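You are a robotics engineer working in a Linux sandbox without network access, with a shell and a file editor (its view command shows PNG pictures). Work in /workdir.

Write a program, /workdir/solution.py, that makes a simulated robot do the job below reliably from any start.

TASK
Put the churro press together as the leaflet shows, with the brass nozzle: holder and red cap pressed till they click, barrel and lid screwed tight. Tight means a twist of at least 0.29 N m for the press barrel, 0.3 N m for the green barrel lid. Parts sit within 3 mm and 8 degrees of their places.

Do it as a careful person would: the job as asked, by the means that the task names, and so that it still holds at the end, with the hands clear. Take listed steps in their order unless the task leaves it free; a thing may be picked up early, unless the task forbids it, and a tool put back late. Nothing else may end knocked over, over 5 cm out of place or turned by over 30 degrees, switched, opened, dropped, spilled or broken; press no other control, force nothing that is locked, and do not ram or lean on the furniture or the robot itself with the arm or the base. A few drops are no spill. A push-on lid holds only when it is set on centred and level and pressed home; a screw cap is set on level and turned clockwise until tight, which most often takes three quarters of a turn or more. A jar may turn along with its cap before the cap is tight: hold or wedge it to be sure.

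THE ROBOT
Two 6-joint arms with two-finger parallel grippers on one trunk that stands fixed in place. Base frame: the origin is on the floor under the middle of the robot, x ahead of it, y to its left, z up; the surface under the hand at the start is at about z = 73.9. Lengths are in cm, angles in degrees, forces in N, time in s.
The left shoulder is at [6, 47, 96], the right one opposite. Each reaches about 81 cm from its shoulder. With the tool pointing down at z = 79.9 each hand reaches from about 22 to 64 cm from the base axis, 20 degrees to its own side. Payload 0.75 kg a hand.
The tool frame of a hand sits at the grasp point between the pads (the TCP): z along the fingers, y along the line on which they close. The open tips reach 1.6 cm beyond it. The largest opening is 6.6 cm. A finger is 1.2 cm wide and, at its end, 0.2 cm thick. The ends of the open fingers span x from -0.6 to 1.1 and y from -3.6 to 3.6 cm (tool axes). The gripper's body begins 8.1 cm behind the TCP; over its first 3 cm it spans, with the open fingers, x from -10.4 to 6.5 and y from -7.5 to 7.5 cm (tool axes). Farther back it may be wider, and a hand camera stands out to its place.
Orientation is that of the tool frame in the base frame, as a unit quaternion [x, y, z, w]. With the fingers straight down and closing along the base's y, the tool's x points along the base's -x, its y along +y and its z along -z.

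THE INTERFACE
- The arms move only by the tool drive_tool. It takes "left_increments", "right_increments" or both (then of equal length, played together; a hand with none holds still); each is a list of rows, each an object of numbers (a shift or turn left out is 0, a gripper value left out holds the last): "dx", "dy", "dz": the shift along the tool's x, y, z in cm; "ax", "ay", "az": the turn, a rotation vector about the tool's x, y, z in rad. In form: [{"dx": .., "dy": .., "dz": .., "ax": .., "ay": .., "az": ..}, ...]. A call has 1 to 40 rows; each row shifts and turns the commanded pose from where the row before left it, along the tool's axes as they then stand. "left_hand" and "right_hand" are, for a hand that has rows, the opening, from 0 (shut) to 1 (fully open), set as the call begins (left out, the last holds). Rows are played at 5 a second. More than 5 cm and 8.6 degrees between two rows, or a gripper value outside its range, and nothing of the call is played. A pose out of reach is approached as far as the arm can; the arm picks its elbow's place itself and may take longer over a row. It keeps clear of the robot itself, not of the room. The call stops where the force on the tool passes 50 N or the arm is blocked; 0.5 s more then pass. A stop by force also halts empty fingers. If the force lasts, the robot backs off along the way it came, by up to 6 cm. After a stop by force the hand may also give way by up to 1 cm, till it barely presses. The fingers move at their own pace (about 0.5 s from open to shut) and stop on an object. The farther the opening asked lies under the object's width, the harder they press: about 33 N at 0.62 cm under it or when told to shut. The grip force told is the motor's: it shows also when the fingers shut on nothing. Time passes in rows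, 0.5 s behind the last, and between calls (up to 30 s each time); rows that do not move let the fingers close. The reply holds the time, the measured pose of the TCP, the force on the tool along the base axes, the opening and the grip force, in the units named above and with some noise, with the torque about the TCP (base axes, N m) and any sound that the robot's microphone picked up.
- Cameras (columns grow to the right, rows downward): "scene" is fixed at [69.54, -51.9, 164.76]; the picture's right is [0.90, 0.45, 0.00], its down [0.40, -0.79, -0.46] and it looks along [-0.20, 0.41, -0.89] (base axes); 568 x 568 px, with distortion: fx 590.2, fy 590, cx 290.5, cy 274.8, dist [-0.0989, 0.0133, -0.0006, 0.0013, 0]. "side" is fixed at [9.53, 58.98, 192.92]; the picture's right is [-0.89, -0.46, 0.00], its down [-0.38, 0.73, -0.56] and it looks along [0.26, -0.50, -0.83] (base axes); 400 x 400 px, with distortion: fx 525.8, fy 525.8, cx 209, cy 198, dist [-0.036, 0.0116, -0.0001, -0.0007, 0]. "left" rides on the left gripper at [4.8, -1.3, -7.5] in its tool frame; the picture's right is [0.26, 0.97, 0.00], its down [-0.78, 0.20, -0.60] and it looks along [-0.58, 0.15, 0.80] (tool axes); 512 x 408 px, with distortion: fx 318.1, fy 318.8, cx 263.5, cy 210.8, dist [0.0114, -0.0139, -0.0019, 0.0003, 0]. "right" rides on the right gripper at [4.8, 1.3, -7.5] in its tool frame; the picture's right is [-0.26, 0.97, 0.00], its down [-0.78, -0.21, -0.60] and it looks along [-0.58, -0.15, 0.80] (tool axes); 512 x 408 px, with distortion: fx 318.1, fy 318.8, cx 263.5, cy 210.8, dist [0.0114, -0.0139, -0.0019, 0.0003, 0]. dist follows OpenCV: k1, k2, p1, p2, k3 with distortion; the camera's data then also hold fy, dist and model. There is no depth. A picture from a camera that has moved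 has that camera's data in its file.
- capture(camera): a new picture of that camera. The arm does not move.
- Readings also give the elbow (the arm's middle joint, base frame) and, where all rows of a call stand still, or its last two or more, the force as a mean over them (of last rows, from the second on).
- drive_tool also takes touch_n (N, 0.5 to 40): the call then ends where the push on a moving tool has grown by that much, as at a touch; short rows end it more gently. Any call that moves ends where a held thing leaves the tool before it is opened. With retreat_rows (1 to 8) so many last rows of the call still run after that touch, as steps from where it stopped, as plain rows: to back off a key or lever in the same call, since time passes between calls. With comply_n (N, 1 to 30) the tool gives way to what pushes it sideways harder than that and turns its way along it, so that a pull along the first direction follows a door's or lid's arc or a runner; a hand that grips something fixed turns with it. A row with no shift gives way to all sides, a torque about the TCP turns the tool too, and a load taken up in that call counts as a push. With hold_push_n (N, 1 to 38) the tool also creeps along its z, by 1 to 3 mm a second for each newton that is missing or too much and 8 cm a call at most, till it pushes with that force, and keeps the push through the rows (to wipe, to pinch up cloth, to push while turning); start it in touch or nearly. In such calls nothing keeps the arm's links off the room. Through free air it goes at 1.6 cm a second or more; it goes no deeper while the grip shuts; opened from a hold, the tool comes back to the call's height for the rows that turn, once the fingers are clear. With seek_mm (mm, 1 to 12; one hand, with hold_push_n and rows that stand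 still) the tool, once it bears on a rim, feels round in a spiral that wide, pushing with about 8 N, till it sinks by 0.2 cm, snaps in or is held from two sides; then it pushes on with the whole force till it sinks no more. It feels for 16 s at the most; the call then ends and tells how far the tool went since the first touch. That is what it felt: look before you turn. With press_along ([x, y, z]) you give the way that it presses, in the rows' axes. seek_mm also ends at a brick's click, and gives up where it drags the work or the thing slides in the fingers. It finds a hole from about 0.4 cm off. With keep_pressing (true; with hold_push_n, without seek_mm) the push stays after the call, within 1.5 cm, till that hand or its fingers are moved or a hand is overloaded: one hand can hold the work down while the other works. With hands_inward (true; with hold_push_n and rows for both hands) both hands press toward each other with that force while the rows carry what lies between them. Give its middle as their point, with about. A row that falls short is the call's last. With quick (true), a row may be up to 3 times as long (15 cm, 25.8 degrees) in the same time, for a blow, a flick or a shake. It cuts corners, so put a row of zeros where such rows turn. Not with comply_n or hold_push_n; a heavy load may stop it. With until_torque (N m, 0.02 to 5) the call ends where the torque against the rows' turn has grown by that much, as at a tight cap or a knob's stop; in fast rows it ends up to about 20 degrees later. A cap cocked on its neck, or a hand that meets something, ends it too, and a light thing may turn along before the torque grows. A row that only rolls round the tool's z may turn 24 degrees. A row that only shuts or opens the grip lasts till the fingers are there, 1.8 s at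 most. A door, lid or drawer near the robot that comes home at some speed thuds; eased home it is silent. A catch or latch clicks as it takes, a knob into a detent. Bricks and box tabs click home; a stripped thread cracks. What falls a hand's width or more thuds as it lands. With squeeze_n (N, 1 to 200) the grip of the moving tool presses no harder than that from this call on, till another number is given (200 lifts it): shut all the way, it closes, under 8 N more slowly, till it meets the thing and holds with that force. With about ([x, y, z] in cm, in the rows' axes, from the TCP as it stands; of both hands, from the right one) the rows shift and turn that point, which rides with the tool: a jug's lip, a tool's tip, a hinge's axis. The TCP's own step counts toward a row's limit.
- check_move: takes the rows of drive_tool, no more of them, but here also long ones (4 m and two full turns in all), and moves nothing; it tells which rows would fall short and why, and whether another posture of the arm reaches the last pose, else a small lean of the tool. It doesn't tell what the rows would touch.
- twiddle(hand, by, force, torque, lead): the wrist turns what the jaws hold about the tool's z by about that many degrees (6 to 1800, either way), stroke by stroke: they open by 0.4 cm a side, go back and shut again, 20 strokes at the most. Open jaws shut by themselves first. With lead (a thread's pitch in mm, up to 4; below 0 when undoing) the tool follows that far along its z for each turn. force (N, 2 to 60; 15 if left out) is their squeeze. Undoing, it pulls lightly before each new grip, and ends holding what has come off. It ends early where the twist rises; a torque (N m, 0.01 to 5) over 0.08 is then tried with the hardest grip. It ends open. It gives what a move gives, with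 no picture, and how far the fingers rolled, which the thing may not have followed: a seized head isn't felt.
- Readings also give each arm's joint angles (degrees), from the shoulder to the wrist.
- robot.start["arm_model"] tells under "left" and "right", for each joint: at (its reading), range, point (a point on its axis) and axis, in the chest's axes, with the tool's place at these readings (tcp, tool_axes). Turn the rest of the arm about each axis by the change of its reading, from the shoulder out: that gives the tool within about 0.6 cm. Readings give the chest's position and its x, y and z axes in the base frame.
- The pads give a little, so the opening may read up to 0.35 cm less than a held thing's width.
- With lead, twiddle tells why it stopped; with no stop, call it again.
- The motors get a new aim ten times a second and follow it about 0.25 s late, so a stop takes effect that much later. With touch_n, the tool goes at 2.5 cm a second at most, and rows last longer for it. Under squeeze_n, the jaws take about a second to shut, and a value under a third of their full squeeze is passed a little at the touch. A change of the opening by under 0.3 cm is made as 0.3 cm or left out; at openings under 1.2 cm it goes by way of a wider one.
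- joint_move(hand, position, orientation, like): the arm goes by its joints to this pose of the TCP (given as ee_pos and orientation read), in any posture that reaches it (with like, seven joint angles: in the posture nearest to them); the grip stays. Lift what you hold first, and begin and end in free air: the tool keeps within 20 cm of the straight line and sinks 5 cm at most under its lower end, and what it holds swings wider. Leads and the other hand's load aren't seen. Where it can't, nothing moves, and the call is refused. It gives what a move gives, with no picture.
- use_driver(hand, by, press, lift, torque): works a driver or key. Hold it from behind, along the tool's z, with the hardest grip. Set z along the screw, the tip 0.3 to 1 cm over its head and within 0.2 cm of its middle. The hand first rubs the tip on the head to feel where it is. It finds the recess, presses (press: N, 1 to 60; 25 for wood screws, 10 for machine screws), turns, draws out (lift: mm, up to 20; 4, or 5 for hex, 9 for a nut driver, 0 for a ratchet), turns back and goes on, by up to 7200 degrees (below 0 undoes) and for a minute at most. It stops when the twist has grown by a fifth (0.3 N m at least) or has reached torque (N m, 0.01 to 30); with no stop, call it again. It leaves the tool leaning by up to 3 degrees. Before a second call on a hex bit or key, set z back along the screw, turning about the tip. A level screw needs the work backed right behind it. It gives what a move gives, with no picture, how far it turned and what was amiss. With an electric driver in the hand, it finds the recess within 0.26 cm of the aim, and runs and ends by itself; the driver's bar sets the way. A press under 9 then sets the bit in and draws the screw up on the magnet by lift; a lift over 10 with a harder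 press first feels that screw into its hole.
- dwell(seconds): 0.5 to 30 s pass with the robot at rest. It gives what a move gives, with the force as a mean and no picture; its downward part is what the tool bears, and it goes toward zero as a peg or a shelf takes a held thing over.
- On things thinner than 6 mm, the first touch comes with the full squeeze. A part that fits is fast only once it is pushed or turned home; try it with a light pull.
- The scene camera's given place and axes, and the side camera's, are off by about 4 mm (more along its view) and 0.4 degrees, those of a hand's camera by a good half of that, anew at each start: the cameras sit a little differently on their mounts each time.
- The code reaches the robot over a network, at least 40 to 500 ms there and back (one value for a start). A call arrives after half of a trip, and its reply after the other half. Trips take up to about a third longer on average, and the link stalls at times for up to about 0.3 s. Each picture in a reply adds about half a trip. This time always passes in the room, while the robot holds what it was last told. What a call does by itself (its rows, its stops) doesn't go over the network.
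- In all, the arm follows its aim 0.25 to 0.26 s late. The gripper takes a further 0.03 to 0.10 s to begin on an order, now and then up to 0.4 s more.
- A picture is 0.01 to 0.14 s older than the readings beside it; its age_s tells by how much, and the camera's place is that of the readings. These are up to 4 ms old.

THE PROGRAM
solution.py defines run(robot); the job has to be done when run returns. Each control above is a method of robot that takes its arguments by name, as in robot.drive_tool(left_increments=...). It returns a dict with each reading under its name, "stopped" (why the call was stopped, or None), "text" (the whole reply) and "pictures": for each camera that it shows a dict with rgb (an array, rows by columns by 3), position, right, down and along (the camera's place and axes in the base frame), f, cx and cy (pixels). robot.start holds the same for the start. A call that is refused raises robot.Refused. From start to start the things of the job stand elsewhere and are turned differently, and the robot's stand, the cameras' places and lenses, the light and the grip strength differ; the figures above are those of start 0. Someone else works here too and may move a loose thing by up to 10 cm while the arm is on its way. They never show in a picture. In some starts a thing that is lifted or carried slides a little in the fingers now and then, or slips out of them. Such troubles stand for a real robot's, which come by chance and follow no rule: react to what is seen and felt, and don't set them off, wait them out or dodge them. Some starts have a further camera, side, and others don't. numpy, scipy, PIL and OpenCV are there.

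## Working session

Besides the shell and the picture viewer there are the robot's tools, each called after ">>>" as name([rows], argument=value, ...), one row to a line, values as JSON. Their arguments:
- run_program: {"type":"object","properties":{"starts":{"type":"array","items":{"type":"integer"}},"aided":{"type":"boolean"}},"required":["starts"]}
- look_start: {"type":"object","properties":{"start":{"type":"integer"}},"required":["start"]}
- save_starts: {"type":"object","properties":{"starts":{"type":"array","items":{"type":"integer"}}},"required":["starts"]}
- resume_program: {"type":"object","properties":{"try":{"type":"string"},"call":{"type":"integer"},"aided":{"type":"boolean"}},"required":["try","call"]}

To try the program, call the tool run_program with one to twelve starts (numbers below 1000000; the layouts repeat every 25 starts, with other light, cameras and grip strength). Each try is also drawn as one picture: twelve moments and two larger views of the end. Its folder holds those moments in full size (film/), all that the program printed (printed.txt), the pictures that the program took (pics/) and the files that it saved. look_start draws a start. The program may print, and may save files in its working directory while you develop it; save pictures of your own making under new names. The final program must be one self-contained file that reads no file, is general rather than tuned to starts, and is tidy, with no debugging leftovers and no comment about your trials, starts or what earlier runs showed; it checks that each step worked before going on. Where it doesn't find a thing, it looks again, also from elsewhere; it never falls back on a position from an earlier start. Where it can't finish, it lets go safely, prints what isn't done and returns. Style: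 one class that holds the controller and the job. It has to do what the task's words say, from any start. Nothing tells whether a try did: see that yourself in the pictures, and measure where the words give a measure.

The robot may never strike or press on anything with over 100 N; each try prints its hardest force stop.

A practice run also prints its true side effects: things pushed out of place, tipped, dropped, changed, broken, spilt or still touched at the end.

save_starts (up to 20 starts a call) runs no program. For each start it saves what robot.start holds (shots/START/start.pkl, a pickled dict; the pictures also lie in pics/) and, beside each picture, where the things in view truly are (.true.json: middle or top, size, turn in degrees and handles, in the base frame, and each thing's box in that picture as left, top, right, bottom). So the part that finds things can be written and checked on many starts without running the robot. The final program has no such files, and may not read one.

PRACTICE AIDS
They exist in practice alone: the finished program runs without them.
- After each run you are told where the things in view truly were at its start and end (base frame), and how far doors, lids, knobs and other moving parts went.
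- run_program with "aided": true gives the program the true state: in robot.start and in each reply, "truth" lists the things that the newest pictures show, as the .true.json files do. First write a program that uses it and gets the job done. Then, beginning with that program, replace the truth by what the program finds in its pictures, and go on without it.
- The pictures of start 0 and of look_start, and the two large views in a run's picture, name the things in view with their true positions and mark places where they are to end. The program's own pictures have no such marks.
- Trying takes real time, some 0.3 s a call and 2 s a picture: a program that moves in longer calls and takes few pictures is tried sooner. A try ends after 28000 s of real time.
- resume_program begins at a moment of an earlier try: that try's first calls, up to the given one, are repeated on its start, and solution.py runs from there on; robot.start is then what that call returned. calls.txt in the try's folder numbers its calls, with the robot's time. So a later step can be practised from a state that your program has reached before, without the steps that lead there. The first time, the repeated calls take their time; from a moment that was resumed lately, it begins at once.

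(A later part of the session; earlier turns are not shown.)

```bash
cd /workdir && sed -n 420,860p solution.py
```

```text
        raise Setback(f"the {hand} arm can't reach {goal[:3, 3].round(1)}")

    def holding_lead(self, hand, q, force):
        """How far each motor has to lead its joint to bear the arm and to make the tool exert a force."""
        tool, axes, points = self.links(hand, q)
        torques = 0.01 * np.cross(axes, tool[:3, 3] - points) @ force
        return self.bias[hand] - DROOP * self.weight_torques(hand, q) + torques / STIFFNESS

    def lead(self, hand):
        """The joint angles, and how far the motors lead them."""
        q = self.solve(hand, self.reading(hand), self.joints(hand))
        return q, self.solve(hand, self.aim[hand], q) - q

    def follow(self, hand, path, free=True, force=(0, 0, 0)):
        """Follows joint angles, each motor leading its joint by as much as weight and friction hold it back.

        A move through free air also teaches how much that is. If it ends far off, an overload has reset the aim."""
        (begin, lead), band = self.lead(hand), self.band[hand]
        way, mark, aims = np.zeros(6), begin, []
        for q in path:
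            moved, bias = np.abs(q - mark) > LEAST_STEP, self.holding_lead(hand, q, force)
            way, mark = np.where(moved, np.sign(q - mark), way), np.where(moved, q, mark)
            lead = np.where(way == 0, np.clip(lead, bias - 0.7 * band, bias + 0.7 * band), bias + way * band)
            if not aims and len(path) > 1:
                aims.append(self.forward(hand, begin + lead))
            aims.append(self.forward(hand, q + lead))
        self.drive(hand, self.in_rows(self.aim[hand], aims))
        if free and np.linalg.norm((self.forward(hand, path[-1]) - self.reading(hand))[:3, 3]) > 2:
            self.aim_anew()
            self.follow(hand, self.sweep(hand, path[-1:], 1.0), free=False)
        elif free:
            surprise = (self.lead(hand)[1] - lead) * np.abs(way)
            self.bias[hand] = np.clip(self.bias[hand] + 0.4 * surprise, -1.5 * DEG, 1.5 * DEG)
            self.band[hand] = np.clip(band + 0.12 * way * surprise, 0.4 * FRICTION_BAND, 2 * FRICTION_BAND)

    def strive(self, hand, pose, force=(0, 0, 0)):
        """Aims the motors at a pose, and as much farther as makes the tool exert about this force there."""
        q = self.motor_angles(hand, pose, self.joints(hand))
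        self.drive(hand, self.in_rows(self.aim[hand], [self.forward(hand, q + self.holding_lead(hand, q, force))]))

    @staticmethod
    def in_rows(start, aims):
        """The same poses, with more between them where a step would be too long for one row."""
        poses = []
        for aim in aims:
            shift, turn = aim[:3, 3] - start[:3, 3], rotation_vector(start[:3, :3].T @ aim[:3, :3])
            count = int(max(np.linalg.norm(shift) / 4.9, np.linalg.norm(turn) / (8.5 * DEG))) + 1
            poses += [frame(start[:3, 3] + shift * s, start[:3, :3] @ rotation(turn * s))
                      for s in np.arange(1, count + 1) / count]
            start = aim
        return poses

    def move(self, hand, *goals, speed=20.0, free=True):
        """Goes through the poses in straight lines and eases into the last."""
        path, start = [], None
        for goal in goals:
            path += self.line(hand, goal, speed, start)
            start = goal
        if speed > 4 and len(path) > 1:
            path[-1:] = [path[-1] + (path[-2] - path[-1]) * rest for rest in (0.35, 0.08, 0)]
        self.follow(hand, path, free)

    def miss(self, hand, goal, point=(0, 0, 0)):
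        """Where a point in the tool's frame should be, less where it is."""
        return carry(goal, point) - carry(self.tool(hand), point)

    def settle(self, hand, goal, within=0.07, point=(0, 0, 0), along=Z):
        """Corrects the pose till the point is in place: closely across the given direction, loosely along it."""
        for _ in range(7):
            miss = self.miss(hand, goal, point)
            turn = np.linalg.norm(rotation_vector(self.tool(hand)[:3, :3].T @ goal[:3, :3]))
            if np.linalg.norm(miss - 0.6 * along * (miss @ along)) < within and turn < max(0.6, 8 * within) * DEG:
                break
            self.move(hand, goal, speed=1.5)

    def advance(self, hand, goal, step=1.2):
        """Goes to the goal in short steps, and halts where something holds the tool up. Tells how far it fell short."""
        way = self.miss(hand, goal)
        for rest in np.linspace(1, 0, int(np.linalg.norm(way) / step) + 2)[1:]:
            stop = shifted(goal, -rest * way)
            self.move(hand, stop, speed=2, free=False)
            if 0.4 < self.miss(hand, stop) @ unit(way) < 0.9:
                self.move(hand, shifted(stop, 0.4 * unit(way)), speed=2, free=False)
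            if self.miss(hand, stop) @ unit(way) > 0.5:
                break
        return self.miss(hand, goal) @ unit(way)

    def grip(self, hand, opening, squeeze=200, wait=3):
        """Sets the opening, in cm, and tells the opening that is reached."""
        self.drive(hand, [self.aim[hand]] * wait, squeeze_n=squeeze,
                   **{hand + "_hand": float(np.clip(opening / FULL_OPENING, 0, 1))})
        return self.opening(hand)

    def opening(self, hand):
        return self.state[hand + "_gripper_width"]

    def park(self, hand):
        """Takes a hand out of the way, to where its camera watches the stand."""
        rest = frame([27, 36 * SIDE[hand], self.table + 30], tool_axes(-65 * DEG * SIDE[hand]))
        if np.linalg.norm(self.miss(hand, rest)) > 3:
            self.travel(hand, rest)

    # ------------------------------------------------------------------ pictures and calibration

    def look(self, hand):
        """A picture of a hand's camera, without its lens's distortion, with the arm's readings."""
        picture = self.call("capture", camera=hand)["pictures"][hand]
        axes = Rotation.from_matrix(np.c_[picture["right"], picture["down"], picture["along"]]).as_matrix()
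        lens = np.array([[picture["f"], 0, picture["cx"]], [0, picture["fy"], picture["cy"]], [0, 0, 1]])
        rgb, distortion = np.asarray(picture["rgb"]), np.array(picture["dist"], float)
        maps = cv2.initUndistortRectifyMap(lens, distortion, None, lens, rgb.shape[1::-1], cv2.CV_32F)
        view = SimpleNamespace(
            hand=hand, rgb=cv2.remap(rgb, *maps, cv2.INTER_CUBIC, borderMode=cv2.BORDER_REPLICATE), lens=lens,
            q=self.joints(hand), opening=self.opening(hand), read_tool=self.reading(hand),
            read_camera=frame(picture["position"], axes))
        view.camera, view.tool = self.true_poses(view)
        self.develop(view)
        return view

    def true_poses(self, view, error=None):
        error = self.error[view.hand] if error is None else error
        tool = self.correction(view.hand, view.q, error) @ view.read_tool
        mount = inverse(view.read_tool) @ view.read_camera
        return tool @ frame(mount[:3, 3] + error[6:9], rotation(error[9:12]) @ mount[:3, :3]), tool

    @staticmethod
    def project(view, points):
        """Pixels of points; those behind the camera land far outside the picture."""
        local = (points - view.camera[:3, 3]) @ (view.camera[:3, :3] @ view.lens.T)
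        return np.where(local[..., 2:] > 0.5, local[..., :2] / np.maximum(local[..., 2:], 0.5), -1e4)

    @staticmethod
    def rays(view, pixels):
        """Directions of pixels in the camera's own frame."""
        return unit(np.c_[pixels, np.ones(len(pixels))] @ np.linalg.inv(view.lens).T)

    def add_to_calibration(self, view):
        """Matches the view's features with those of the views before it."""
        grey = cv2.cvtColor(view.rgb, cv2.COLOR_RGB2GRAY)
        lit = cv2.erode((cv2.blur(grey, (9, 9)) > 40).astype(np.uint8), np.ones((5, 5)))
        points, marks = cv2.SIFT_create(1200, contrastThreshold=0.012).detectAndCompute(grey, lit)
        if len(points) < 20:
            return
        view.marks = np.sqrt(marks / marks.sum(1, keepdims=True)).astype(np.float32)
        view.rays = self.rays(view, np.array([p.pt for p in points]) - 0.25)
        for index, other in enumerate(self.views):
            likeness, rows = view.marks @ other.marks.T, np.arange(len(view.marks))
            best = likeness.argmax(1)
            first, mutual = likeness[rows, best], likeness.argmax(0)[best] == rows
            likeness[rows, best] = 0
            pairs = np.flatnonzero(mutual & (1 - first < 0.6 * (1 - likeness.max(1))))
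            if len(pairs) < 10 or np.linalg.norm(view.camera[:3, 3] - other.camera[:3, 3]) < 2:
                continue
            a, b = view.rays[pairs], other.rays[best[pairs]]
            keep = cv2.findEssentialMat(a[:, :2] / a[:, 2:], b[:, :2] / b[:, 2:], np.eye(3), cv2.RANSAC, 0.99, 0.005)[1]
            if keep is not None and keep.sum() >= 10:
                keep = keep.ravel() > 0
                self.matches.append(np.c_[np.tile([len(self.views), index], (keep.sum(), 1)), a[keep], b[keep]])
        self.views.append(view)

    def calibrate(self):
        """Finds each arm's errors such that matched rays meet, and the table's height from where they meet."""
        if len(self.matches) < 12:
            raise Setback("the pictures share too few features to calibrate the arms")
        matches = np.vstack(self.matches)
        one, two = matches[:, :2].T.astype(int)
        arm = np.array([HANDS.index(view.hand) for view in self.views])
        errors, size = np.array([self.error[h] for h in HANDS]), len(ERROR_SPREAD)

        def cameras(values):
            return np.array([self.true_poses(view, values[a])[0] for view, a in zip(self.views, arm)])

        def misses(poses):
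            u = np.einsum("nij,nj->ni", poses[one, :3, :3], matches[:, 2:5])
            v = np.einsum("nij,nj->ni", poses[two, :3, :3], matches[:, 5:8])
            base = poses[two, :3, 3] - poses[one, :3, 3]
            a, b, across = np.cross(base, u), np.cross(v, base), np.cross(u, v)
            pixels = 318 * (a * v).sum(1) / np.sqrt((a * a).sum(1) + (b * b).sum(1))
            points = poses[one, :3, 3] - u * ((b * across).sum(1) / ((across * across).sum(1) + 1e-9))[:, None]
            return pixels, points, np.linalg.norm(across, axis=1)

        for step, scale in enumerate((20, 10, 5, 2.5, 1.2, 0.7, 0.5, 0.5, 0.5, 0.5, 0.5)):
            poses = cameras(errors)
            pixels, points, parallax = misses(poses)
            if step in (0, 3, 6):
                slopes, rises = np.zeros((2, len(pixels), 2, size))
                for k in range(size):
                    nudged = cameras(errors + 0.01 * ERROR_SPREAD * (np.arange(size) == k))
                    for a in (0, 1):
                        changed = misses(np.where((arm == a)[:, None, None], nudged, poses))
                        slopes[:, a, k], rises[:, a, k] = 100 * (changed[0] - pixels), 100 * (changed[1] - points)[:, 2]
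                slopes, rises = slopes.reshape(len(pixels), -1), rises.reshape(len(pixels), -1)
            weight = 1 / (1 + (pixels / scale) ** 2) / (2 * scale) ** 2
            normal = slopes.T @ (slopes * weight[:, None]) + np.eye(2 * size)
            gradient = slopes.T @ (weight * pixels) + (errors / ERROR_SPREAD).ravel()
            if step >= 7:
                sound = (np.abs(pixels) < 0.7) & (parallax > 0.2)
                self.table = self.lowest_level(points[sound, 2])
                level = sound & (np.abs(points[:, 2] - self.table) < 0.25)
                rise, height = rises[level] - rises[level].mean(0), points[level, 2] - points[level, 2].mean()
                normal, gradient = normal + rise.T @ rise / 0.3 ** 2, gradient + rise.T @ height / 0.3 ** 2
            errors = errors - np.linalg.solve(normal, gradient).reshape(2, size) * ERROR_SPREAD
        if np.median(np.abs(pixels)) > 0.6:
            raise Setback("the calibration of the arms doesn't fit the pictures")
        self.error = dict(zip(HANDS, errors))
        for view in self.views:
            view.camera, view.tool = self.true_poses(view)
        pixels, points, parallax = misses(cameras(errors))
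        self.cloud = points[(np.abs(pixels) < 0.7) & (parallax > 0.2)]
        self.table = self.lowest_level(self.cloud[:, 2])

    @staticmethod
    def lowest_level(heights):
        """The lowest height near the table's at which many points lie."""
        levels = np.arange(71, 77, 0.02)
        count = np.exp(-0.5 * ((heights[:, None] - levels) / 0.08) ** 2).sum(0)
        peaks = np.flatnonzero((count > 0.3 * count.max()) & (count >= np.roll(count, -1)))
        return levels[peaks[0]]

    def view_from(self, hand, target, distance, axes):
        """A list of the view, if it can be had, with the target in the clear middle of the picture."""
        sight = np.array([4.8, -1.3 * SIDE[hand], -7.5]) + distance * unit([-0.36, 0.13 * SIDE[hand], 0.92])
        pose = self.within_reach(hand, frame(target - axes @ sight, axes))
        if pose is None or self.clearance(hand, [pose], FULL_OPENING).min() < 2:
            return []
        self.travel(hand, pose)
        return [self.look(hand)]

    def views_of(self, hand, target, distance, slants=((-70, 0), (0, 10), (70, 0))):
        """Views of a place from slants: pairs of a turn off the arm's own bearing and a lean, in degrees."""
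        x, y, _ = target - self.shoulder[hand]
        self.park(OTHER[hand])
        return [view for turn, lean in np.array(slants) * DEG
                for view in self.view_from(hand, target, distance, tool_axes(np.arctan2(y, x) + turn, lean))]

    def survey(self):
        """Both hands look the table over from varied postures. The first such views also calibrate the arms."""
        stations = ((52, 42, 40, 10, 5, 0), (52, 36, 36, 65, -15, 90), (55, 34, 38, -55, 20, -80),
                    (56, 22, 36, 0, 15, -10), (50, 20, 33, -90, 0, 0), (54, 8, 38, -45, 22, -40),
                    (50, 0, 37, -5, 20, -70), (46, 12, 34, 40, 8, 20), (36, 2, 33, -105, 15, -70))
        views, farther = [], len(self.views) / 9 if self.cloud is None else 5 * ("barrel" in self.done)
        for hand in HANDS:
            self.park(hand)
        for hand, side in SIDE.items():
            for x, y, distance, yaw, lean, toward in stations:
                axes = tool_axes(side * yaw * DEG, lean * DEG, side * toward * DEG)
                views += self.view_from(hand, np.array([x, side * y, self.table + 2]), distance + farther, axes)
            self.park(hand)
        if self.cloud is None:
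            for view in views:
                self.add_to_calibration(view)
            self.calibrate()
        return views

    # ------------------------------------------------------------------ fitting shapes to pictures

    def develop(self, view):
        """Adds to a view where the fingers leave it clear, its colour gradients as a tensor in units of its grain,
        its edges as blurred waves of their direction, and its chroma."""
        tone = cv2.GaussianBlur(np.sqrt(view.rgb / np.float32(255)), (0, 0), 0.7)
        dx, dy = cv2.Scharr(tone, -1, 1, 0), cv2.Scharr(tone, -1, 0, 1)
        tensor = np.dstack([(dx * dx).sum(2), (dx * dy).sum(2), (dy * dy).sum(2)])
        view.clear = np.zeros(tone.shape[:2], np.uint8)
        view.clear[4:-4, 4:-4] = 1
        for corners in finger_corners(view.opening):
            hull = cv2.convexHull(self.project(view, carry(view.tool, corners)).astype(np.int32))
            cv2.fillConvexPoly(view.clear, hull, 0)
        grain = np.percentile((tensor[..., 0] + tensor[..., 2])[view.clear > 0], 30)
        view.tensor = tensor = tensor / np.float32(0.05 + 4 * grain)
        cos, sin = tensor[..., 0] - tensor[..., 2], 2 * tensor[..., 1]
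        power, angle = np.hypot(cos, sin), np.arctan2(sin, cos) / 2
        pixels, across = np.indices(power.shape)[::-1].transpose(1, 2, 0), np.dstack([np.cos(angle), np.sin(angle)])
        beside = [cv2.remap(power, np.float32(pixels + way * across), None, cv2.INTER_LINEAR) for way in (1, -1)]
        thin = (power >= np.maximum(*beside)) * view.clear * power / (power + 2)
        waves = [cv2.GaussianBlur(thin * wave, (0, 0), 1.8) * 4.5 for wave in direction_waves(angle)]
        view.waves = np.dstack(waves) / np.maximum(cv2.GaussianBlur(thin, (0, 0), 1.8) * 4.5, 1)[..., None]
        logs = np.log(cv2.blur(view.rgb, (3, 3)) + np.float32(8))
        view.chroma = logs[..., ::2] - logs[..., 1:2]

    @staticmethod
    def at_pixels(picture, pixels):
        """The picture's values at the pixels, or zero outside it."""
        pixels = pixels.astype(np.float32)
        return cv2.remap(picture, pixels, None, cv2.INTER_NEAREST) if pixels.ndim == 3 \
            else cv2.remap(picture, pixels[None], None, cv2.INTER_NEAREST)[0]

    @staticmethod
    def outline(part, eye):
        """The pieces of edge that stand out when a part is seen from this place in its frame."""
        sight = eye - part.edges[:, :3]
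        one, two = (sight * part.edges[:, 6:9]).sum(1) > 0, (sight * part.edges[:, 9:12]).sum(1) > 0
        return part.edges[(one != two) | (one & (part.edges[:, 12] > 0))]

    def hidden(self, points, eye, scene):
        """Which points the things of the scene, pairs of a name and a pose, hide from the eye."""
        hidden = np.zeros(len(points), bool)
        for name, pose in scene:
            local, solids = carry(inverse(pose), points), self.parts[name].solids
            way = unit(carry(inverse(pose), eye) - local)
            gone, left = np.full(len(points), 0.15), np.flatnonzero(~hidden)
            while len(left):
                gap = distance_to(solids, local[left] + way[left] * gone[left, None])
                hidden[left[gap < -0.04]] = True
                gone[left] += np.maximum(gap, 0.15)
                left = left[(gap >= -0.04) & (gone[left] < np.minimum(np.linalg.norm(eye - points[left], axis=1), 25))]
        return hidden

    def evidence(self, name, pose, view, scene, reach):
        """For each piece of edge in sight: the picture's edges across it, within reach in pixels, how far it moves
        across when the part is shifted or turned about its middle, and how much it counts."""
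        part, eye = self.parts[name], view.camera[:3, 3]
        edges = self.outline(part, carry(inverse(pose), eye))
        points, tangents = carry(pose, edges[:, :3]), edges[:, 3:6] @ pose[:3, :3].T
        seen = self.at_pixels(view.clear, self.project(view, points)) > 0
        seen[seen] = ~self.hidden(points[seen], eye, [(name, pose), *scene])
        if seen.sum() < 8:
            return None
        points, pixels = points[seen], self.project(view, points[seen])
        along = (self.project(view, points + 0.01 * tangents[seen]) - pixels) * 100
        across = unit(along) @ [[0, 1], [-1, 0]]
        shift = np.stack([((self.project(view, points + 0.01 * axis) - pixels) * across).sum(1) * 100
                          for axis in (X, Y, Z)], 1)
        spots = pixels[:, None] + across[:, None] * np.arange(-reach, reach + 0.1, 0.5)[:, None]
        tensor = cv2.remap(view.tensor, spots.astype(np.float32), None, cv2.INTER_CUBIC)
        u, v = across[:, :1], across[:, 1:]
        power = np.maximum(tensor[..., 0] * u * u + 2 * tensor[..., 1] * u * v + tensor[..., 2] * v * v, 0)
        clear = self.at_pixels(view.clear, spots) > 0
        peak = (power > np.roll(power, 1, 1)) & (power >= np.roll(power, -1, 1)) & clear
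        aligned = np.clip(power / (np.abs(tensor[..., 0] + tensor[..., 2]) + 1e-6), 0, 1) ** 8
        peaks = (peak * aligned * power / (power + 1))[:, 1:-1]
        slopes = np.c_[shift, np.cross(points - carry(pose, part.middle), shift)]
        return peaks, slopes, np.linalg.norm(along, axis=1) / np.linalg.norm(shift, axis=1)

    def fit(self, name, pose, views, doubt, scene=(), axes=np.eye(3)):
        """Fits a part's edges to the views. Its pose is known within doubt: three shifts and turns, in these axes.

        The result tells the pose, the share of the edges that the pictures bear out, and how many were in sight."""
        middle, moved, spread = self.parts[name].middle, np.zeros(6), np.kron(np.eye(2), axes) / np.maximum(doubt, 1e-5)
        prior = spread @ spread.T
        for blurs in ((2.0, 1.5, 1.2), (1.2, 1.0, 0.8), (0.8, 0.7, 0.7)):
            reach = int(4 * blurs[0]) + 1
            found = [e for e in (self.evidence(name, pose, view, scene, reach) for view in views) if e]
            if not found:
                return SimpleNamespace(pose=pose, score=0.0, count=0)
            peaks, slopes, weight = (np.concatenate(rows) for rows in zip(*found))
            offsets, step = np.arange(-reach, reach + 0.1, 0.5)[1:-1], np.zeros(6)
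            for blur in np.repeat(blurs, 3):
                pull = peaks * np.exp(-0.5 * ((offsets - (slopes @ step)[:, None]) / blur) ** 2)
                support = pull.sum(1)
                trust = weight * support / (support + 0.15) / (2 * blur) ** 2
                normal = slopes.T @ (slopes * trust[:, None]) + prior
                step = np.linalg.solve(normal, slopes.T @ (trust * (pull @ offsets) / (support + 1e-9)) - prior @ moved)
            centre, turn = carry(pose, middle), rotation(step[3:])
            pose, moved = frame(centre + step[:3] - turn @ centre, turn) @ pose, moved + step
        borne_out = (peaks * np.exp(-0.5 * ((offsets - (slopes @ step)[:, None]) / 1.2) ** 2)).max(1)
        return SimpleNamespace(pose=pose, score=borne_out @ weight / weight.sum(), count=len(weight))

    def match(self, name, pose, shifts, views, scene=None, pieces=90):
        """How well a part's edges, and its colour, agree with the views at each of these shifts from the pose."""
        part, sums = self.parts[name], np.zeros((4, len(shifts)))
        colour_range = np.float32([0.25, 0.35 + 0.8 * part.colour[0] ** 4])
        for view in views:
            eye, basis = view.camera[:3, 3], (view.camera[:3, :3] @ view.lens.T).astype(np.float32)
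            spots = carry(pose, part.spots)
            if not self.at_pixels(view.clear, self.project(view, spots + few(shifts, 5)[:, None])).any():
                continue
            edges = few(self.outline(part, carry(inverse(pose), eye)), pieces)
            if scene is not None:
                edges = edges[~self.hidden(carry(pose, edges[:, :3]), eye, [(name, pose), *scene])]
            points, tangents = carry(pose, edges[:, :3]), edges[:, 3:6] @ pose[:3, :3].T
            along = self.project(view, points + 0.01 * tangents) - self.project(view, points)
            angle = np.arctan2(along[:, 0], -along[:, 1])
            local = np.float32(np.vstack([spots, points]) - eye) @ basis + (np.float32(shifts) @ basis)[:, None]
            pixels = local[..., :2] / np.maximum(local[..., 2:], 0.5)
            clear, count = self.at_pixels(view.clear, pixels), len(spots)
            off = (self.at_pixels(view.chroma, pixels[:, :count]) - np.float32(part.colour)) / colour_range
            sums[2] += (clear[:, :count] / (1 + off[..., 0] ** 4 + off[..., 1] ** 4)).sum(1)
            sums[3] += clear[:, :count].sum(1)
            if len(points):
                waves = np.stack(direction_waves(angle), 1).astype(np.float32)
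                sums[0] += self.at_pixels(view.waves, pixels[:, count:]).reshape(len(shifts), -1) @ waves.ravel() / 2
                sums[1] += clear[:, count:].sum(1)
        return sums[0] / (sums[1] + 0.5 * pieces), sums[2] / (sums[3] + 6)

    # ------------------------------------------------------------------ finding things

    def resting(self, name, tilt):
        """A part's poses at each heading when it rests, so tilted, with its middle over the origin."""
        part, poses = self.parts[name], []
        count = part.turns if tilt in (0, 180) else 32
        for yaw in np.arange(count) * 2 * np.pi / count:
            axes = rotation(Z * yaw) @ rotation(Y * tilt * DEG)
            poses.append(frame(-(axes @ part.middle) * [1, 1, 0] - Z * (part.edges[:, :3] @ axes[2]).min(), axes))
        return poses

    def home_in(self, name, pose, views, span, doubt, scene=(), turns=(0,), axes=np.eye(3)):
        """Searches within a span along each of the axes, and at these turns about the vertical, then fits the part."""
        centre = carry(pose, self.parts[name].middle)
        pitch = min((np.linalg.norm(view.camera[:3, 3] - centre) for view in views), default=40) / 150
        shifts = grid(*[np.linspace(-s, s, 2 * min(round(s / pitch), 45) + 1) for s in span]) @ axes.T
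        best = []
        for turn in turns:
            turned = frame(centre - rotation(Z * turn) @ centre, rotation(Z * turn)) @ pose
            edges, colour = self.match(name, turned, shifts, views, scene, pieces=150)
            merit = edges * (0.3 + colour)
            best.append((merit.max(), shifted(turned, shifts[merit.argmax()])))
        found = self.fit(name, max(best, key=lambda pair: pair[0])[1], views, doubt, scene, axes)
        found.edges, found.colour = (value[0] for value in self.match(name, found.pose, np.zeros((1, 3)), views, scene))
        found.merit = found.edges * (0.3 + found.colour)
        return found

    def allow_lean(self, name, found, views, angle):
        """The same fit, unless the part fits clearly better when it leans by about this angle."""
        centre, scene = carry(found.pose, self.parts[name].middle), self.scene(name, found.pose)
        doubt = [0.3, 0.3, 0.3, 0.1, 0.1, 0.05 * (self.parts[name].turns > 1)]
        leans = [frame(centre, rotation(angle * heading(way * DEG))) @ frame(-centre) for way in range(30, 360, 60)]
        best = max((self.home_in(name, lean @ found.pose, views, (0.4, 0.4, 0.5), doubt, scene) for lean in leans),
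                   key=lambda fit: fit.score)
        return best if best.score > 1.1 * found.score else found

    def crowds(self, name, pose):
        """Whether the part would lie deep in another thing there."""
        spots = carry(pose, self.parts[name].spots)
        return any(np.mean(distance_to(self.parts[other].solids, carry(inverse(place), spots)) < 0.15) > 0.3
                   for other, place in self.things.items() if other != name and "tray" not in other + name)

    def ledges(self, points):
        """The places over these points where a part could rest on the stand's base or on the nozzles' block."""
        rises, skip = np.arange(0, 5, 0.3)[:, None] * Z, set(self.things) - {"stand", "left_tray"}
        tops = ((self.gaps(points[:, None] + rises, skip) < 0.15)[..., None] * rises).max(1)
        return (points + tops)[tops[:, 2] > 1]

    def search(self, name, views, tilt, low, high):
        """The best fit of a part, resting at this tilt, anywhere between two corners of the table."""
        part, poses, hits, fits = self.parts[name], self.resting(name, tilt), [], []
        pitch, height = (1.0, 0.0) if part.size > 10 else (0.5, 0.75 * TRAY_FLOOR)
        tile = grid(*[np.arange(-7.5, 8) * pitch] * 2, [0])
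        rough = poses[:1] if part.size < 5 and tilt in (0, 180) else poses
        spans = [np.arange(a, b, 16 * pitch) + 8 * pitch for a, b in zip(low, high)]
        for centre in grid(*spans, [self.table + height]):
            near = self.best_views(views, centre + tile, 5)
```

```bash
cd /workdir && sed -n 860,1260p solution.py
```

```text
            near = self.best_views(views, centre + tile, 5)
            shifts = np.vstack([tile, self.ledges(centre + tile) - centre]) if name in STEPS else tile
            for pose in rough:
                edges, colour = self.match(name, shifted(pose, centre), shifts, near, pieces=60)
                merit = edges * (0.3 + colour)
                hits.append((merit.max(), shifted(pose, centre + shifts[merit.argmax()])))
        hits = [hit for hit in sorted(hits, key=lambda hit: -hit[0])[:60] if not self.crowds(name, hit[1])]
        turns = np.linspace(-np.pi, np.pi, 2 * len(poses) // len(rough) + 1) / len(rough) if len(poses) > 1 else (0,)
        doubt = [0.3, 0.3, 0.3, *[0.04 if tilt or name == "nozzle" else 0.005] * 2, 0.05 * (len(poses) > 1)]
        least = 0.5 * hits[0][0] if hits else 0
        while hits and len(fits) < 6 and hits[0][0] >= least:
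            pose, spots = hits[0][1], carry(hits[0][1], part.spots)
            near = self.best_views(views, spots, 8)
            fits.append(self.home_in(name, pose, near, (pitch, pitch, height), doubt, self.scene(name, pose), turns))
            hits = [hit for hit in hits if np.linalg.norm(carry(hit[1], part.spots) - spots, axis=1).max() > 3]
        return max(fits, key=lambda found: found.merit, default=None)

    def best_views(self, views, points, count):
        """The views that show most of these points, and from nearest."""
        worth = [self.at_pixels(view.clear, self.project(view, points)).mean()
                 / np.linalg.norm(view.camera[:3, 3] - points.mean(0)) for view in views]
        return [views[i] for i in np.argsort(worth)[::-1][:count] if worth[i] > 0]

    def find_leaflet(self):
        """The leaflet is the steep plane that holds most of the features high over the table."""
        points = self.cloud - self.table * Z
        points = points[(points[:, 2] > 3) & (points[:, 2] < 28) & (points[:, 0] > 58) & (points[:, 0] < 90)]
        basis, dice = np.c_[np.ones(len(points)), points[:, 1:]], np.random.default_rng(0)
        trios = [dice.choice(len(points), 3, replace=False) for _ in range(200 if len(points) > 3 else 0)]
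        planes = (np.linalg.lstsq(basis[trio], points[trio, 0], rcond=None)[0] for trio in trios)
        on_plane = max((np.abs(basis @ plane - points[:, 0]) < 0.3 for plane in planes), key=np.sum, default=0 * Z)
        if on_plane.sum() >= 15:
            x, slant, lean = np.linalg.lstsq(basis[on_plane], points[on_plane, 0], rcond=None)[0]
            y = np.percentile(points[on_plane, 1], (1, 99)).mean()
            axes = rotation(-Z * np.arctan(slant)) @ rotation(Y * np.arctan(lean))
            self.things["leaflet"] = frame([x + slant * y, y, self.table], axes)

    def scene(self, name, pose):
        """The things, resting or held, that may hide a part at this pose."""
        loads = [(load.name, self.tool(hand) @ load.pose) for hand, load in self.held.items() if load]
        others = [(other, place, self.parts[other]) for other, place in [*self.things.items(), *loads] if other != name]
        return [(other, place) for other, place, part in others
                if part.colour and np.linalg.norm((carry(place, part.middle) - pose[:3, 3])[:2]) < part.size + 12]

    def borne_out(self, name, found):
        """Whether a fit is too good for chance. Long straight edges fit by chance more easily."""
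        return found.score > (0.45 if self.parts[name].size > 7.5 else 0.34)

    def sight(self, name, views, span=1.0, turns=(0,)):
        """Updates the pose of a thing from views of its place. Tells whether it is still there."""
        part, pose = self.parts[name], self.things[name]
        tilt = 0.04 if name == "nozzle" or abs(pose[2, 2]) < 0.7 else 0.004
        doubt = [0.5, 0.5, 0.15, tilt, tilt, 0.05 * (part.turns > 1 or abs(pose[2, 2]) < 0.7)]
        found = self.home_in(name, pose, views, (span, span, 0), doubt, self.scene(name, pose), turns)
        there = self.borne_out(name, found) and found.colour > 0.12
        if there:
            self.things[name] = found.pose
        return there

    def check_places(self, hand, names):
        """Makes sure that nobody has moved these things, as far as the hand sees them. Each is doubted once a step."""
        view = self.look(hand)
        for name in (name for name in names if name not in self.done + self.doubted):
            pose = self.things[name]
            found = self.fit(name, pose, [view], [0.3, 0.3, 0.1, 0.004, 0.004, 0.01], self.scene(name, pose))
            if found.count > 60 and not self.borne_out(name, found):
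                self.doubted.append(name)
                raise Setback(f"the {name} isn't where it was")

    def find(self, name, views, low, high, tilts):
        """Searches the views for a thing between two corners of the table. Tells whether it is there."""
        fits = [self.search(name, views, tilt, low, high) for tilt in tilts]
        found = max(filter(None, fits), key=lambda fit: fit.merit * fit.score, default=None)
        if found and found.merit > 0.18 and self.borne_out(name, found):
            self.things[name] = found.pose
            if name == "cap" and found.pose[2, 2] > 0.7 and self.shows_bore(found.pose, views):
                self.things[name] = found.pose @ frame(1.2 * Z, rotation(np.pi * Y))
        return name in self.things

    def shows_bore(self, pose, views):
        """Whether the cap stands on its head. Its outline hardly tells, but its top is then dark in the middle."""
        points = carry(pose, grid((0, -0.6, 0.6), (0, -0.6, 0.6), [1.3]))
        reds = np.array([self.at_pixels(view.rgb, self.project(view, points))[:, 0] + 1.0
                         for view in self.best_views(views, points, 5)])
        return np.median(reds[:, 0] / np.median(reds, axis=1)) < 0.88

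    def tilts(self, name):
        """The tilts, in degrees, at which a thing can rest."""
        return [0, *filter(None, [self.parts[name].lying])]

    def find_things(self, names):
        """Surveys the table and finds these things: near where they were, or on their tray's side of the stand, else
        anywhere in new views."""
        views, before, missing = self.survey(), {name: self.things.pop(name, None) for name in names}, {}
        self.things["platform"] = frame(self.table * Z)
        self.find_leaflet()
        for name, pose in before.items():
            side = 0 if name == "stand" else 1 if name in ("left_tray", "pan", "seal", "nozzle", "steel_nozzle") else -1
            place = np.array([51, self.things.get("stand", frame(6 * Y))[1, 3] + 24 * side])
            place = place if pose is None else carry(pose, self.parts[name].middle)[:2]
            if not self.find(name, views, place - [16, 20], place + [16, 20], self.tilts(name)):
                missing[name] = place
        self.reseat()
        for name, place in missing.items():
            self.find_again(name, place)

    def find_again(self, name, place):
        """Looks for a thing in new views, round a place and then all over the table, and makes sure of it from near."""
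        views, slants = [], ((-50, 5), (0, 15), (50, 5))
        for places in (np.array([place]), grid((32, 54), (-39, -13, 13, 39))):
            for x, y in places:
                views += self.views_of(self.nearer_hand(y), np.array([x, y, self.table]), 36, slants)
            if self.find(name, views, places.min(0) - 15, places.max(0) + 15, self.tilts(name)):
                middle = carry(self.things[name], self.parts[name].middle)
                self.reseat()
                if self.sight(name, self.views_of(self.nearer_hand(middle[1]), middle, 24) or views):
                    return
                del self.things[name]
        if name in STEPS or name == "stand":
            raise Setback(f"the {name} isn't to be found")

    def nearer_hand(self, y):
        """The hand that looks at things on this side of the table."""
        hand = "left" if y > 0 else "right"
        return OTHER[hand] if self.held[hand] else hand

    # ------------------------------------------------------------------ planning

    def gaps(self, points, skip=()):
        """How far points lie from the table and the things on it."""
        flat = points.reshape(-1, 3)
        gaps = flat[:, 2] - self.table
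        for name, pose in self.things.items():
            part = self.parts[name]
            near = np.flatnonzero(np.linalg.norm(flat - carry(pose, part.middle), axis=1) < part.size + 8)
            if len(near) and name not in skip:
                gaps[near] = np.minimum(gaps[near], distance_to(part.solids, carry(inverse(pose), flat[near])))
        return gaps.reshape(points.shape[:-1])

    def clearance(self, hand, poses, opening, load=None, skip=()):
        """The gaps round the hand, and round what it holds, with one row for each of its poses."""
        balls = hand_balls(hand, opening)
        if load:
            points = carry(load.pose, few(self.parts[load.name].edges[:, :3], 120))
            balls = np.vstack([balls, np.c_[points, np.zeros(len(points))]])
        return self.gaps(np.array([carry(pose, balls[:, :3]) for pose in poses]), skip) - balls[:, 3]

    def leeway(self, hand, pose):
        """How far a pose keeps the arm from its limits, a straight elbow, a straight wrist and its own shoulder."""
        q, reach = self.posture(hand, pose), np.linalg.norm(pose[:2, 3] - self.shoulder[hand][:2])
        return min(self.joint_margin(q), (q[2] - 25 * DEG) / 5, q[4] - 16 * DEG, (reach - 17) / 10)

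    def strain(self, hand, poses, opening, skip=()):
        """How awkward a row of poses is for an arm: over 50 where one touches something, infinite out of reach."""
        leeway = min(self.leeway(hand, pose) for pose in poses)
        if leeway < 2 * DEG:
            return np.inf
        q = np.array([self.posture(hand, pose) for pose in poses])
        if np.ptp(q, axis=0).max() > 70 * DEG:
            return np.inf
        balls, gaps = hand_balls(hand, opening), self.clearance(hand, poses, opening, skip=skip)
        room = np.minimum(0.15 + 0.7 * (1.6 - balls[:, 2]), 1) + balls[:, 3] / 2
        crowding = (np.maximum(1 - gaps / room, 0) ** 2).max(0).sum()
        return 3 * DEG / leeway + 0.08 * (q[:, [3, 5]] ** 2).sum(1).mean() + crowding + 50 * (gaps.min() < 0)

    def within_reach(self, hand, pose, least=0):
        """The pose, drawn toward the shoulder as far as is needed to reach it; None if that doesn't help."""
        inward = unit((self.shoulder[hand] - pose[:3, 3]) * [1, 1, 0])
        nearer = (shifted(pose, inward * gone) for gone in range(least, 25))
        return next((pose for pose in nearer if self.leeway(hand, pose) > 2 * DEG), None)

    def sweep(self, hand, stops, pitch):
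        """Joint angles that lead from the arm's posture through the given ones, each about a pitch from the last."""
        path = [self.joints(hand)]
        for q in stops:
            poses = [self.forward(hand, path[-1] + (q - path[-1]) * s) for s in np.linspace(0, 1, 5)]
            steps = [inverse(a) @ b for a, b in zip(poses, poses[1:])]
            length = sum(max(np.linalg.norm(s[:3, 3]), 30 * np.linalg.norm(rotation_vector(s[:3, :3]))) for s in steps)
            shares = np.linspace(0, 1, int(length / pitch) + 2)[1:]
            path += list(path[-1] + np.outer(shares - 0.11 * np.sin(2 * np.pi * shares), q - path[-1]))
        return path[1:]

    def travel(self, hand, goal):
        """Goes to a pose by the lowest way that keeps the hand and its load clear of things."""
        start, ways = self.tool(hand), []
        for height, inward in [(-10, 0), *itertools.product((14, 20, 26, 32, 38, 44), (0, 10))]:
            vias = [self.within_reach(hand, shifted(pose, Z * max(self.table + height - pose[2, 3], 0)), inward)
                    for pose in (start, goal) if inward or self.table + height > pose[2, 3]]
            stops = [self.motor_angles(hand, pose, self.posture(hand, pose))
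                     for pose in [*vias, goal] if pose is not None]
            if self.joint_margin(stops[-1]) < -2 * DEG:
                raise Setback(f"the {hand} arm can't reach {goal[:3, 3].round(1)}")
            path = self.sweep(hand, stops, 1.5)
            poses = np.array([start] + [self.correction(hand, q) @ self.forward(hand, q) for q in path])
            gaps = self.clearance(hand, poses, self.opening(hand), self.held[hand]).min(1)
            near_ends = [gaps[end] - 0.2 + 0.15 * np.linalg.norm(poses[:, :3, 3] - poses[end, :3, 3], axis=1)
                         for end in (0, -1)]
            ways.append(((gaps - np.minimum(np.minimum(*near_ends), 3)).min(), gaps.min() - min(gaps[0], 0.3), stops))
            if ways[-1][0] >= 0:
                break
        _, gap, stops = max(ways, key=lambda way: way[0])
        if gap < -0.2:
            raise Setback(f"the {hand} arm has no clear way to {goal[:3, 3].round(1)}")
        self.follow(hand, self.sweep(hand, stops, 2.2 if self.held[hand] else 2.8))

    def seat(self, name):
        """Where a part belongs."""
        step, stand = STEPS[name], self.things["stand"]
        x, y, _ = carry(self.things[step.on], [-0.95 * (name == "pan"), 0, self.parts[step.on].height])
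        return frame([x, y, stand[2, 3] + step.height], stand[:3, :3])

    def reseat(self):
        """What has been fitted goes where the stand goes."""
        for name in self.done if "stand" in self.things else ():
            self.things[name] = self.seat(name)

    def ways_in(self, name):
        """The rows of poses by which a part can come to its seat: the pan from the side, the others from above."""
        seat, over = self.seat(name), Z * STEPS[name].entry
        if name == "pan":
            return [[seat @ frame(over + [-0.8, y, 0.6]) for y in (side, 0)] + [seat] for side in (9.5, -9.5)]
        spins = np.arange(0, 360, 180 if name == "holder" else 15) * DEG
        return [[shifted(spun(seat, spin), up) for up in (over + 1.2 * Z, STEPS[name].rest * Z)] for spin in spins]

    def best_way(self, hand, grasp, width, ways):
        """Of the ways that a part can go, the one that is easiest with this grasp: its strain and the part's poses."""
        opening = min(width + 1, FULL_OPENING)
        strains = [self.strain(hand, [pose @ grasp for pose in way], opening) for way in ways]
        return min(zip(strains, ways), key=lambda pair: pair[0], default=(np.inf, None))

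    def grasps(self, hand, name, higher):
        """The ways to grip a part as it rests: a drawback, the tool's pose in the part's frame, and the width.

        The pan is taken by its handle, the seal by its wall, and the others across their axes. A short part that lies
        against something can also be taken by its ends, to be laid aside."""
        pose, part, tips, width = self.things[name], self.parts[name], STEPS[name].tips, STEPS[name].width
        if abs(pose[2, 2]) > 0.7:
            flip = frame() if pose[2, 2] > 0 else frame(part.height * Z, rotation(np.pi * Y))
            spins, pad = range(0, 360, 180 if name == "pan" else 15), [0.3, -2.12 * SIDE[hand] * (name == "seal"), 1.1]
            for spin, lean in grid(spins, (0, 10, 20, 30, 40, -10, -20, -30)) * DEG:
                axes = tool_axes(spin, lean)
                contact = [-6.6 * (name == "pan"), 0, tips + higher + 0.5 * np.cos(lean) + 0.5 * abs(np.sin(lean))]
                yield 1.5 * abs(lean), flip @ frame(contact - axes @ pad, axes), width
            return
        across, levels = np.arctan2(pose[2, 1], pose[2, 0]), (4.5, 6.5, tips + 0.9) if tips > 5 else (tips + 0.35,)
        pad = np.array([0.3, 0, 0.6 + 1.3 * higher])
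        for roll, half, lean, level in grid((0, 12, 24, -12, -24), (0, 180), np.r_[30:150:10, -30:-150:-10], levels):
            axes = tool_axes(across + (half + roll) * DEG, lean * DEG)
            drawback = (abs(lean) + 2 * abs(roll)) * DEG + 0.1 * abs(level - part.middle[2])
            yield drawback, frame(level * Z - axes @ pad, axes), width
        for roll, spin in grid((0, 15, 30, -15, -30), (-90, 90)) * DEG if part.height < 5 else ():
            axes = tool_axes(across + roll, -90 * DEG) @ rotation(Z * spin)
            yield 4 + abs(roll), frame(part.middle - axes @ pad, axes), part.height

    def plan(self, name, ways, hands=HANDS):
        """The hand and the grasp with which a part is best taken and brought along one of the ways, or None.

        Where room is short, the fingers open less, or grip higher."""
        lift, best, least = Z * (5 if name == "nozzle" else 2.5), None, 50
        options = [(penalty + drawback, hand, grasp, width, min(width + room, FULL_OPENING))
                   for penalty, (room, higher) in enumerate(((1.8, 0), (1.0, 0), (1.2, 0.42)))
                   for hand in hands for drawback, grasp, width in self.grasps(hand, name, higher)]
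        for cost, hand, grasp, width, opening in sorted(options, key=lambda option: option[0]):
            if cost + 0.3 > least:
                break
            tool = self.things[name] @ grasp
            cost += self.strain(hand, [backed(tool, 6.5), backed(tool, 2), tool, shifted(tool, lift)], opening)
            if cost < least:
                shutting = (width, (width + opening) / 2)
                gap = min(self.clearance(hand, [tool], shut, skip=(name,)).min() for shut in shutting)
                cost += self.best_way(hand, grasp, width, ways)[0] + 10 * max(0.15 - gap, 0) + 50 * (gap < 0)
            if cost < least:
                least, best = cost, SimpleNamespace(hand=hand, grasp=grasp, width=width, opening=opening, lift=lift)
        return best

    def ways_aside(self, name, ready=True):
        """The rows of poses by which a part can be put down on the bare table, upright or lying, and ready for a hand
        to fit it from there. What stands on its head is tipped as far as the hand can lean, and left to lie down."""
        things, part, options = dict(self.things), self.parts[name], []
        tilts = [100] if things.get(name, frame())[2, 2] < -0.7 else self.tilts(name)
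        poses = [pose for tilt in tilts for pose in self.resting(name, tilt)[::4]]
        for place, pose in itertools.product(grid([29], [-24, 22], [self.table]), poses):
            pose = self.things[name] = shifted(pose, place)
            free = self.gaps(carry(pose, few(part.edges[:, :3], 60)) + 0.5 * Z, (name,)).min() > 0.4
            if free and (not ready or self.plan(name, self.ways_in(name), ["left" if place[1] > 0 else "right"])):
                spins = np.arange(0, 360, 360 if name == "pan" else 180 if name == "holder" else 12) * DEG
                options += [[shifted(spun(pose, spin), 3 * Z), spun(pose, spin)] for spin in spins]
        self.things = things
        return options

    def tightness(self, poses, room):
        """For each pose of the stand, the square of what it lacks of so much room."""
        rim = few(self.parts["stand"].solids[0].edges[:, :3], 70) * [1, 1, 0] + 0.9 * Z
        gaps = self.gaps(np.array([carry(pose, rim) for pose in poses]), ("stand", *self.done))
        return np.maximum(room - gaps.min(1), 0) ** 2

    def column_first(self):
        """Whether the stand has its column, and not its open side, toward the robot."""
        return bool(self.things["stand"][0, 0] < 0)

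    def stand_site(self):
        """The stand's pose at the site: square to the robot, and clear of the trays. If the pan is still to go in
        from the far side, the site is nearer the left arm."""
        places = grid(np.arange(-1.2, 2.5, 0.3), np.arange(-2, 3.5, 0.5), [0])
        site = frame([*SITE, self.things["stand"][2, 3]], rotation(Z * np.pi * self.column_first()))
        site = site @ frame([-1, -4.5 * (self.column_first() and "pan" not in self.done), 0])
        costs = 20 * self.tightness([shifted(site, place) for place in places], 1.0) + np.linalg.norm(places, axis=1)
        return shifted(site, places[costs.argmin()])

    def stand_route(self):
        """The poses by which the stand goes to the site. Till the pan is in, they end where there is room for it."""
        stand, site = self.things["stand"], self.stand_site()

        def route(via, pitch):
            corners = np.array([stand[:3, 3], via, site[:3, 3]])
            gone = np.cumsum(np.linalg.norm(np.diff(corners, axis=0, prepend=corners[:1]), axis=1))
            poses = [frame([np.interp(s, gone, column) for column in corners.T],
                           rotation(Z * (yaw_of(stand) + min(s / 12, 1) * yaw_of(site @ inverse(stand)))))
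                     for s in np.linspace(0, gone[-1], int(gone[-1] / pitch) + 2)]
            return gone[-1] + 10 * pitch * self.tightness(poses, 1.5).sum(), poses

        vias = grid(np.arange(27, 45, 1.5), stand[1, 3] + np.arange(-4, 4.1), [stand[2, 3]])
        poses = route(min(vias, key=lambda via: route(via, 1.0)[0]), 0.35)[1]
        return list(itertools.takewhile(lambda pose: "pan" in self.done or carry(pose, -8 * X)[0] > 25, poses))

    def stand_grasp(self, route, tired):
        """The hand that can best draw the stand, its pose in the stand's frame, and the width that it grips.

        That is the wall of the ring or else, since the stand easily tips toward its column, the column's foot."""
        holds, plans = [(0, np.array([6.4, 0, 5]), yaw, 3.9) for yaw in (0, np.pi)], []
        if not self.column_first():
            holds = [(2 * abs(bearing), 3.1 * heading(bearing) + 7.8 * Z, bearing + spin, 1.3)
                     for bearing, spin in grid((-75, -65, -55, -45, 45, 55, 65, 75), (-90, 90)) * DEG]
        for hand, (cost, point, yaw, width), lean in itertools.product(HANDS, holds, np.arange(-50, 51, 5) * DEG):
            axes = tool_axes(yaw, lean)
            grasp = frame(point - axes @ [0.3, 0, 0.6], axes)
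            for pose, skip in ((route[0], ()), (route[-1], ("stand", "pan"))):
                cost += self.strain(hand, [backed(pose @ grasp, back) for back in (6, 1.2)], width + 1.3, skip)
            if cost < 50 and min(self.leeway(hand, pose @ grasp) for pose in route[::3]) > 2 * DEG:
                plans.append((cost + abs(lean) + 50 * (hand == tired), hand, grasp, width))
        if not plans:
            raise Setback("no hand reaches the stand")
        return min(plans, key=lambda plan: plan[0])[1:]

    # ------------------------------------------------------------------ the job

    def reach_in(self, hand, tool, opening):
        """Brings the opened fingers from above to a grasp."""
        self.grip(hand, opening)
        self.move(hand, backed(tool, 2.5), speed=8)
        self.settle(hand, backed(tool, 2.5), 0.18)
        if self.advance(hand, backed(tool, 0.3)) > 0.5:
            raise Setback("something is in the fingers' way")
        self.settle(hand, tool, 0.13, along=0 * Z)

    def draw_stand(self, route, tired):
        """Draws the stand along the route, rather not with the tired hand. Tells which hand did it.

        The fingers creep on the column, so they draw it only a short way at a time."""
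        route = route[:20] if self.column_first() else route
        hand, grasp, width = self.stand_grasp(route, tired)
        self.park(OTHER[hand])
        self.travel(hand, backed(route[0] @ grasp, 6))
        if not self.sight("stand", [self.look(hand)]):
            raise Setback("the stand isn't where it was")
        self.reach_in(hand, self.things["stand"] @ grasp, width + 1.3)
        if abs(self.grip(hand, 0, wait=5) - width) > 0.45:
            raise Setback("the stand isn't gripped")
        self.things["stand"] = self.drag(hand, np.array(route), grasp)
        self.grip(hand, width + 1.1)
        self.move(hand, backed(self.tool(hand), 6), speed=6)
        self.grip(hand, FULL_OPENING)
        self.reseat()
        if not self.sight("stand", [self.look(hand)], 2.5, np.arange(-30, 31, 3) * DEG):
            raise Setback("the stand hasn't come along")
        self.reseat()
        return hand

    def drag(self, hand, route, grasp):
        """Drags the gripped stand along the route, bearing some of its weight, and tells where it ends.

        An arm can pull only so hard across its own bearing. Where that isn't enough, it pulls toward its shoulder,
        for as long as there is room and the site comes nearer. The other arm then has to go on."""
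        effort, force, ease, level = 4.0, 0 * Z, 1.0, self.tool(hand)[2, 3]
        for _ in range(len(route) + 20):
            tool = self.tool(hand)
            nearest = np.linalg.norm((route @ grasp - tool)[:, :2, 3], axis=1).argmin()
            stand = shifted(route[nearest], (tool - route[nearest] @ grasp)[:3, 3] * [1, 1, 0])
            miss, rest = ((route[min(nearest + ahead, len(route) - 1)] - stand)[:3, 3] for ahead in (6, len(route)))
            arm = (tool[:3, 3] - self.shoulder[hand]) * [1, 1, 0]
            rise = tool[2, 3] - level
            ease *= 0.8 if rise > 0.35 else 1
            across, most = unit(np.cross(Z, arm)), ease * 5.5e4 / (arm @ arm + 800)
            if np.linalg.norm(rest) < 0.6 or effort > 32 or rise > 0.65:
                break
            force = effort * unit(miss)
            if abs(force @ across) > most:
                force = np.copysign(most, force @ across) * across - np.sqrt(effort ** 2 - most ** 2) * unit(arm)
                poses = [backed(shifted(tool, -unit(arm)), back) for back in (0, 6)]
                if (rest @ [-1, SIDE[hand], 0] < 0.5 or self.tightness([shifted(stand, -unit(arm))], 0.4)[0] > 0
                        or self.clearance(hand, poses, FULL_OPENING, skip=("stand", "pan")).min() < 0.5):
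```

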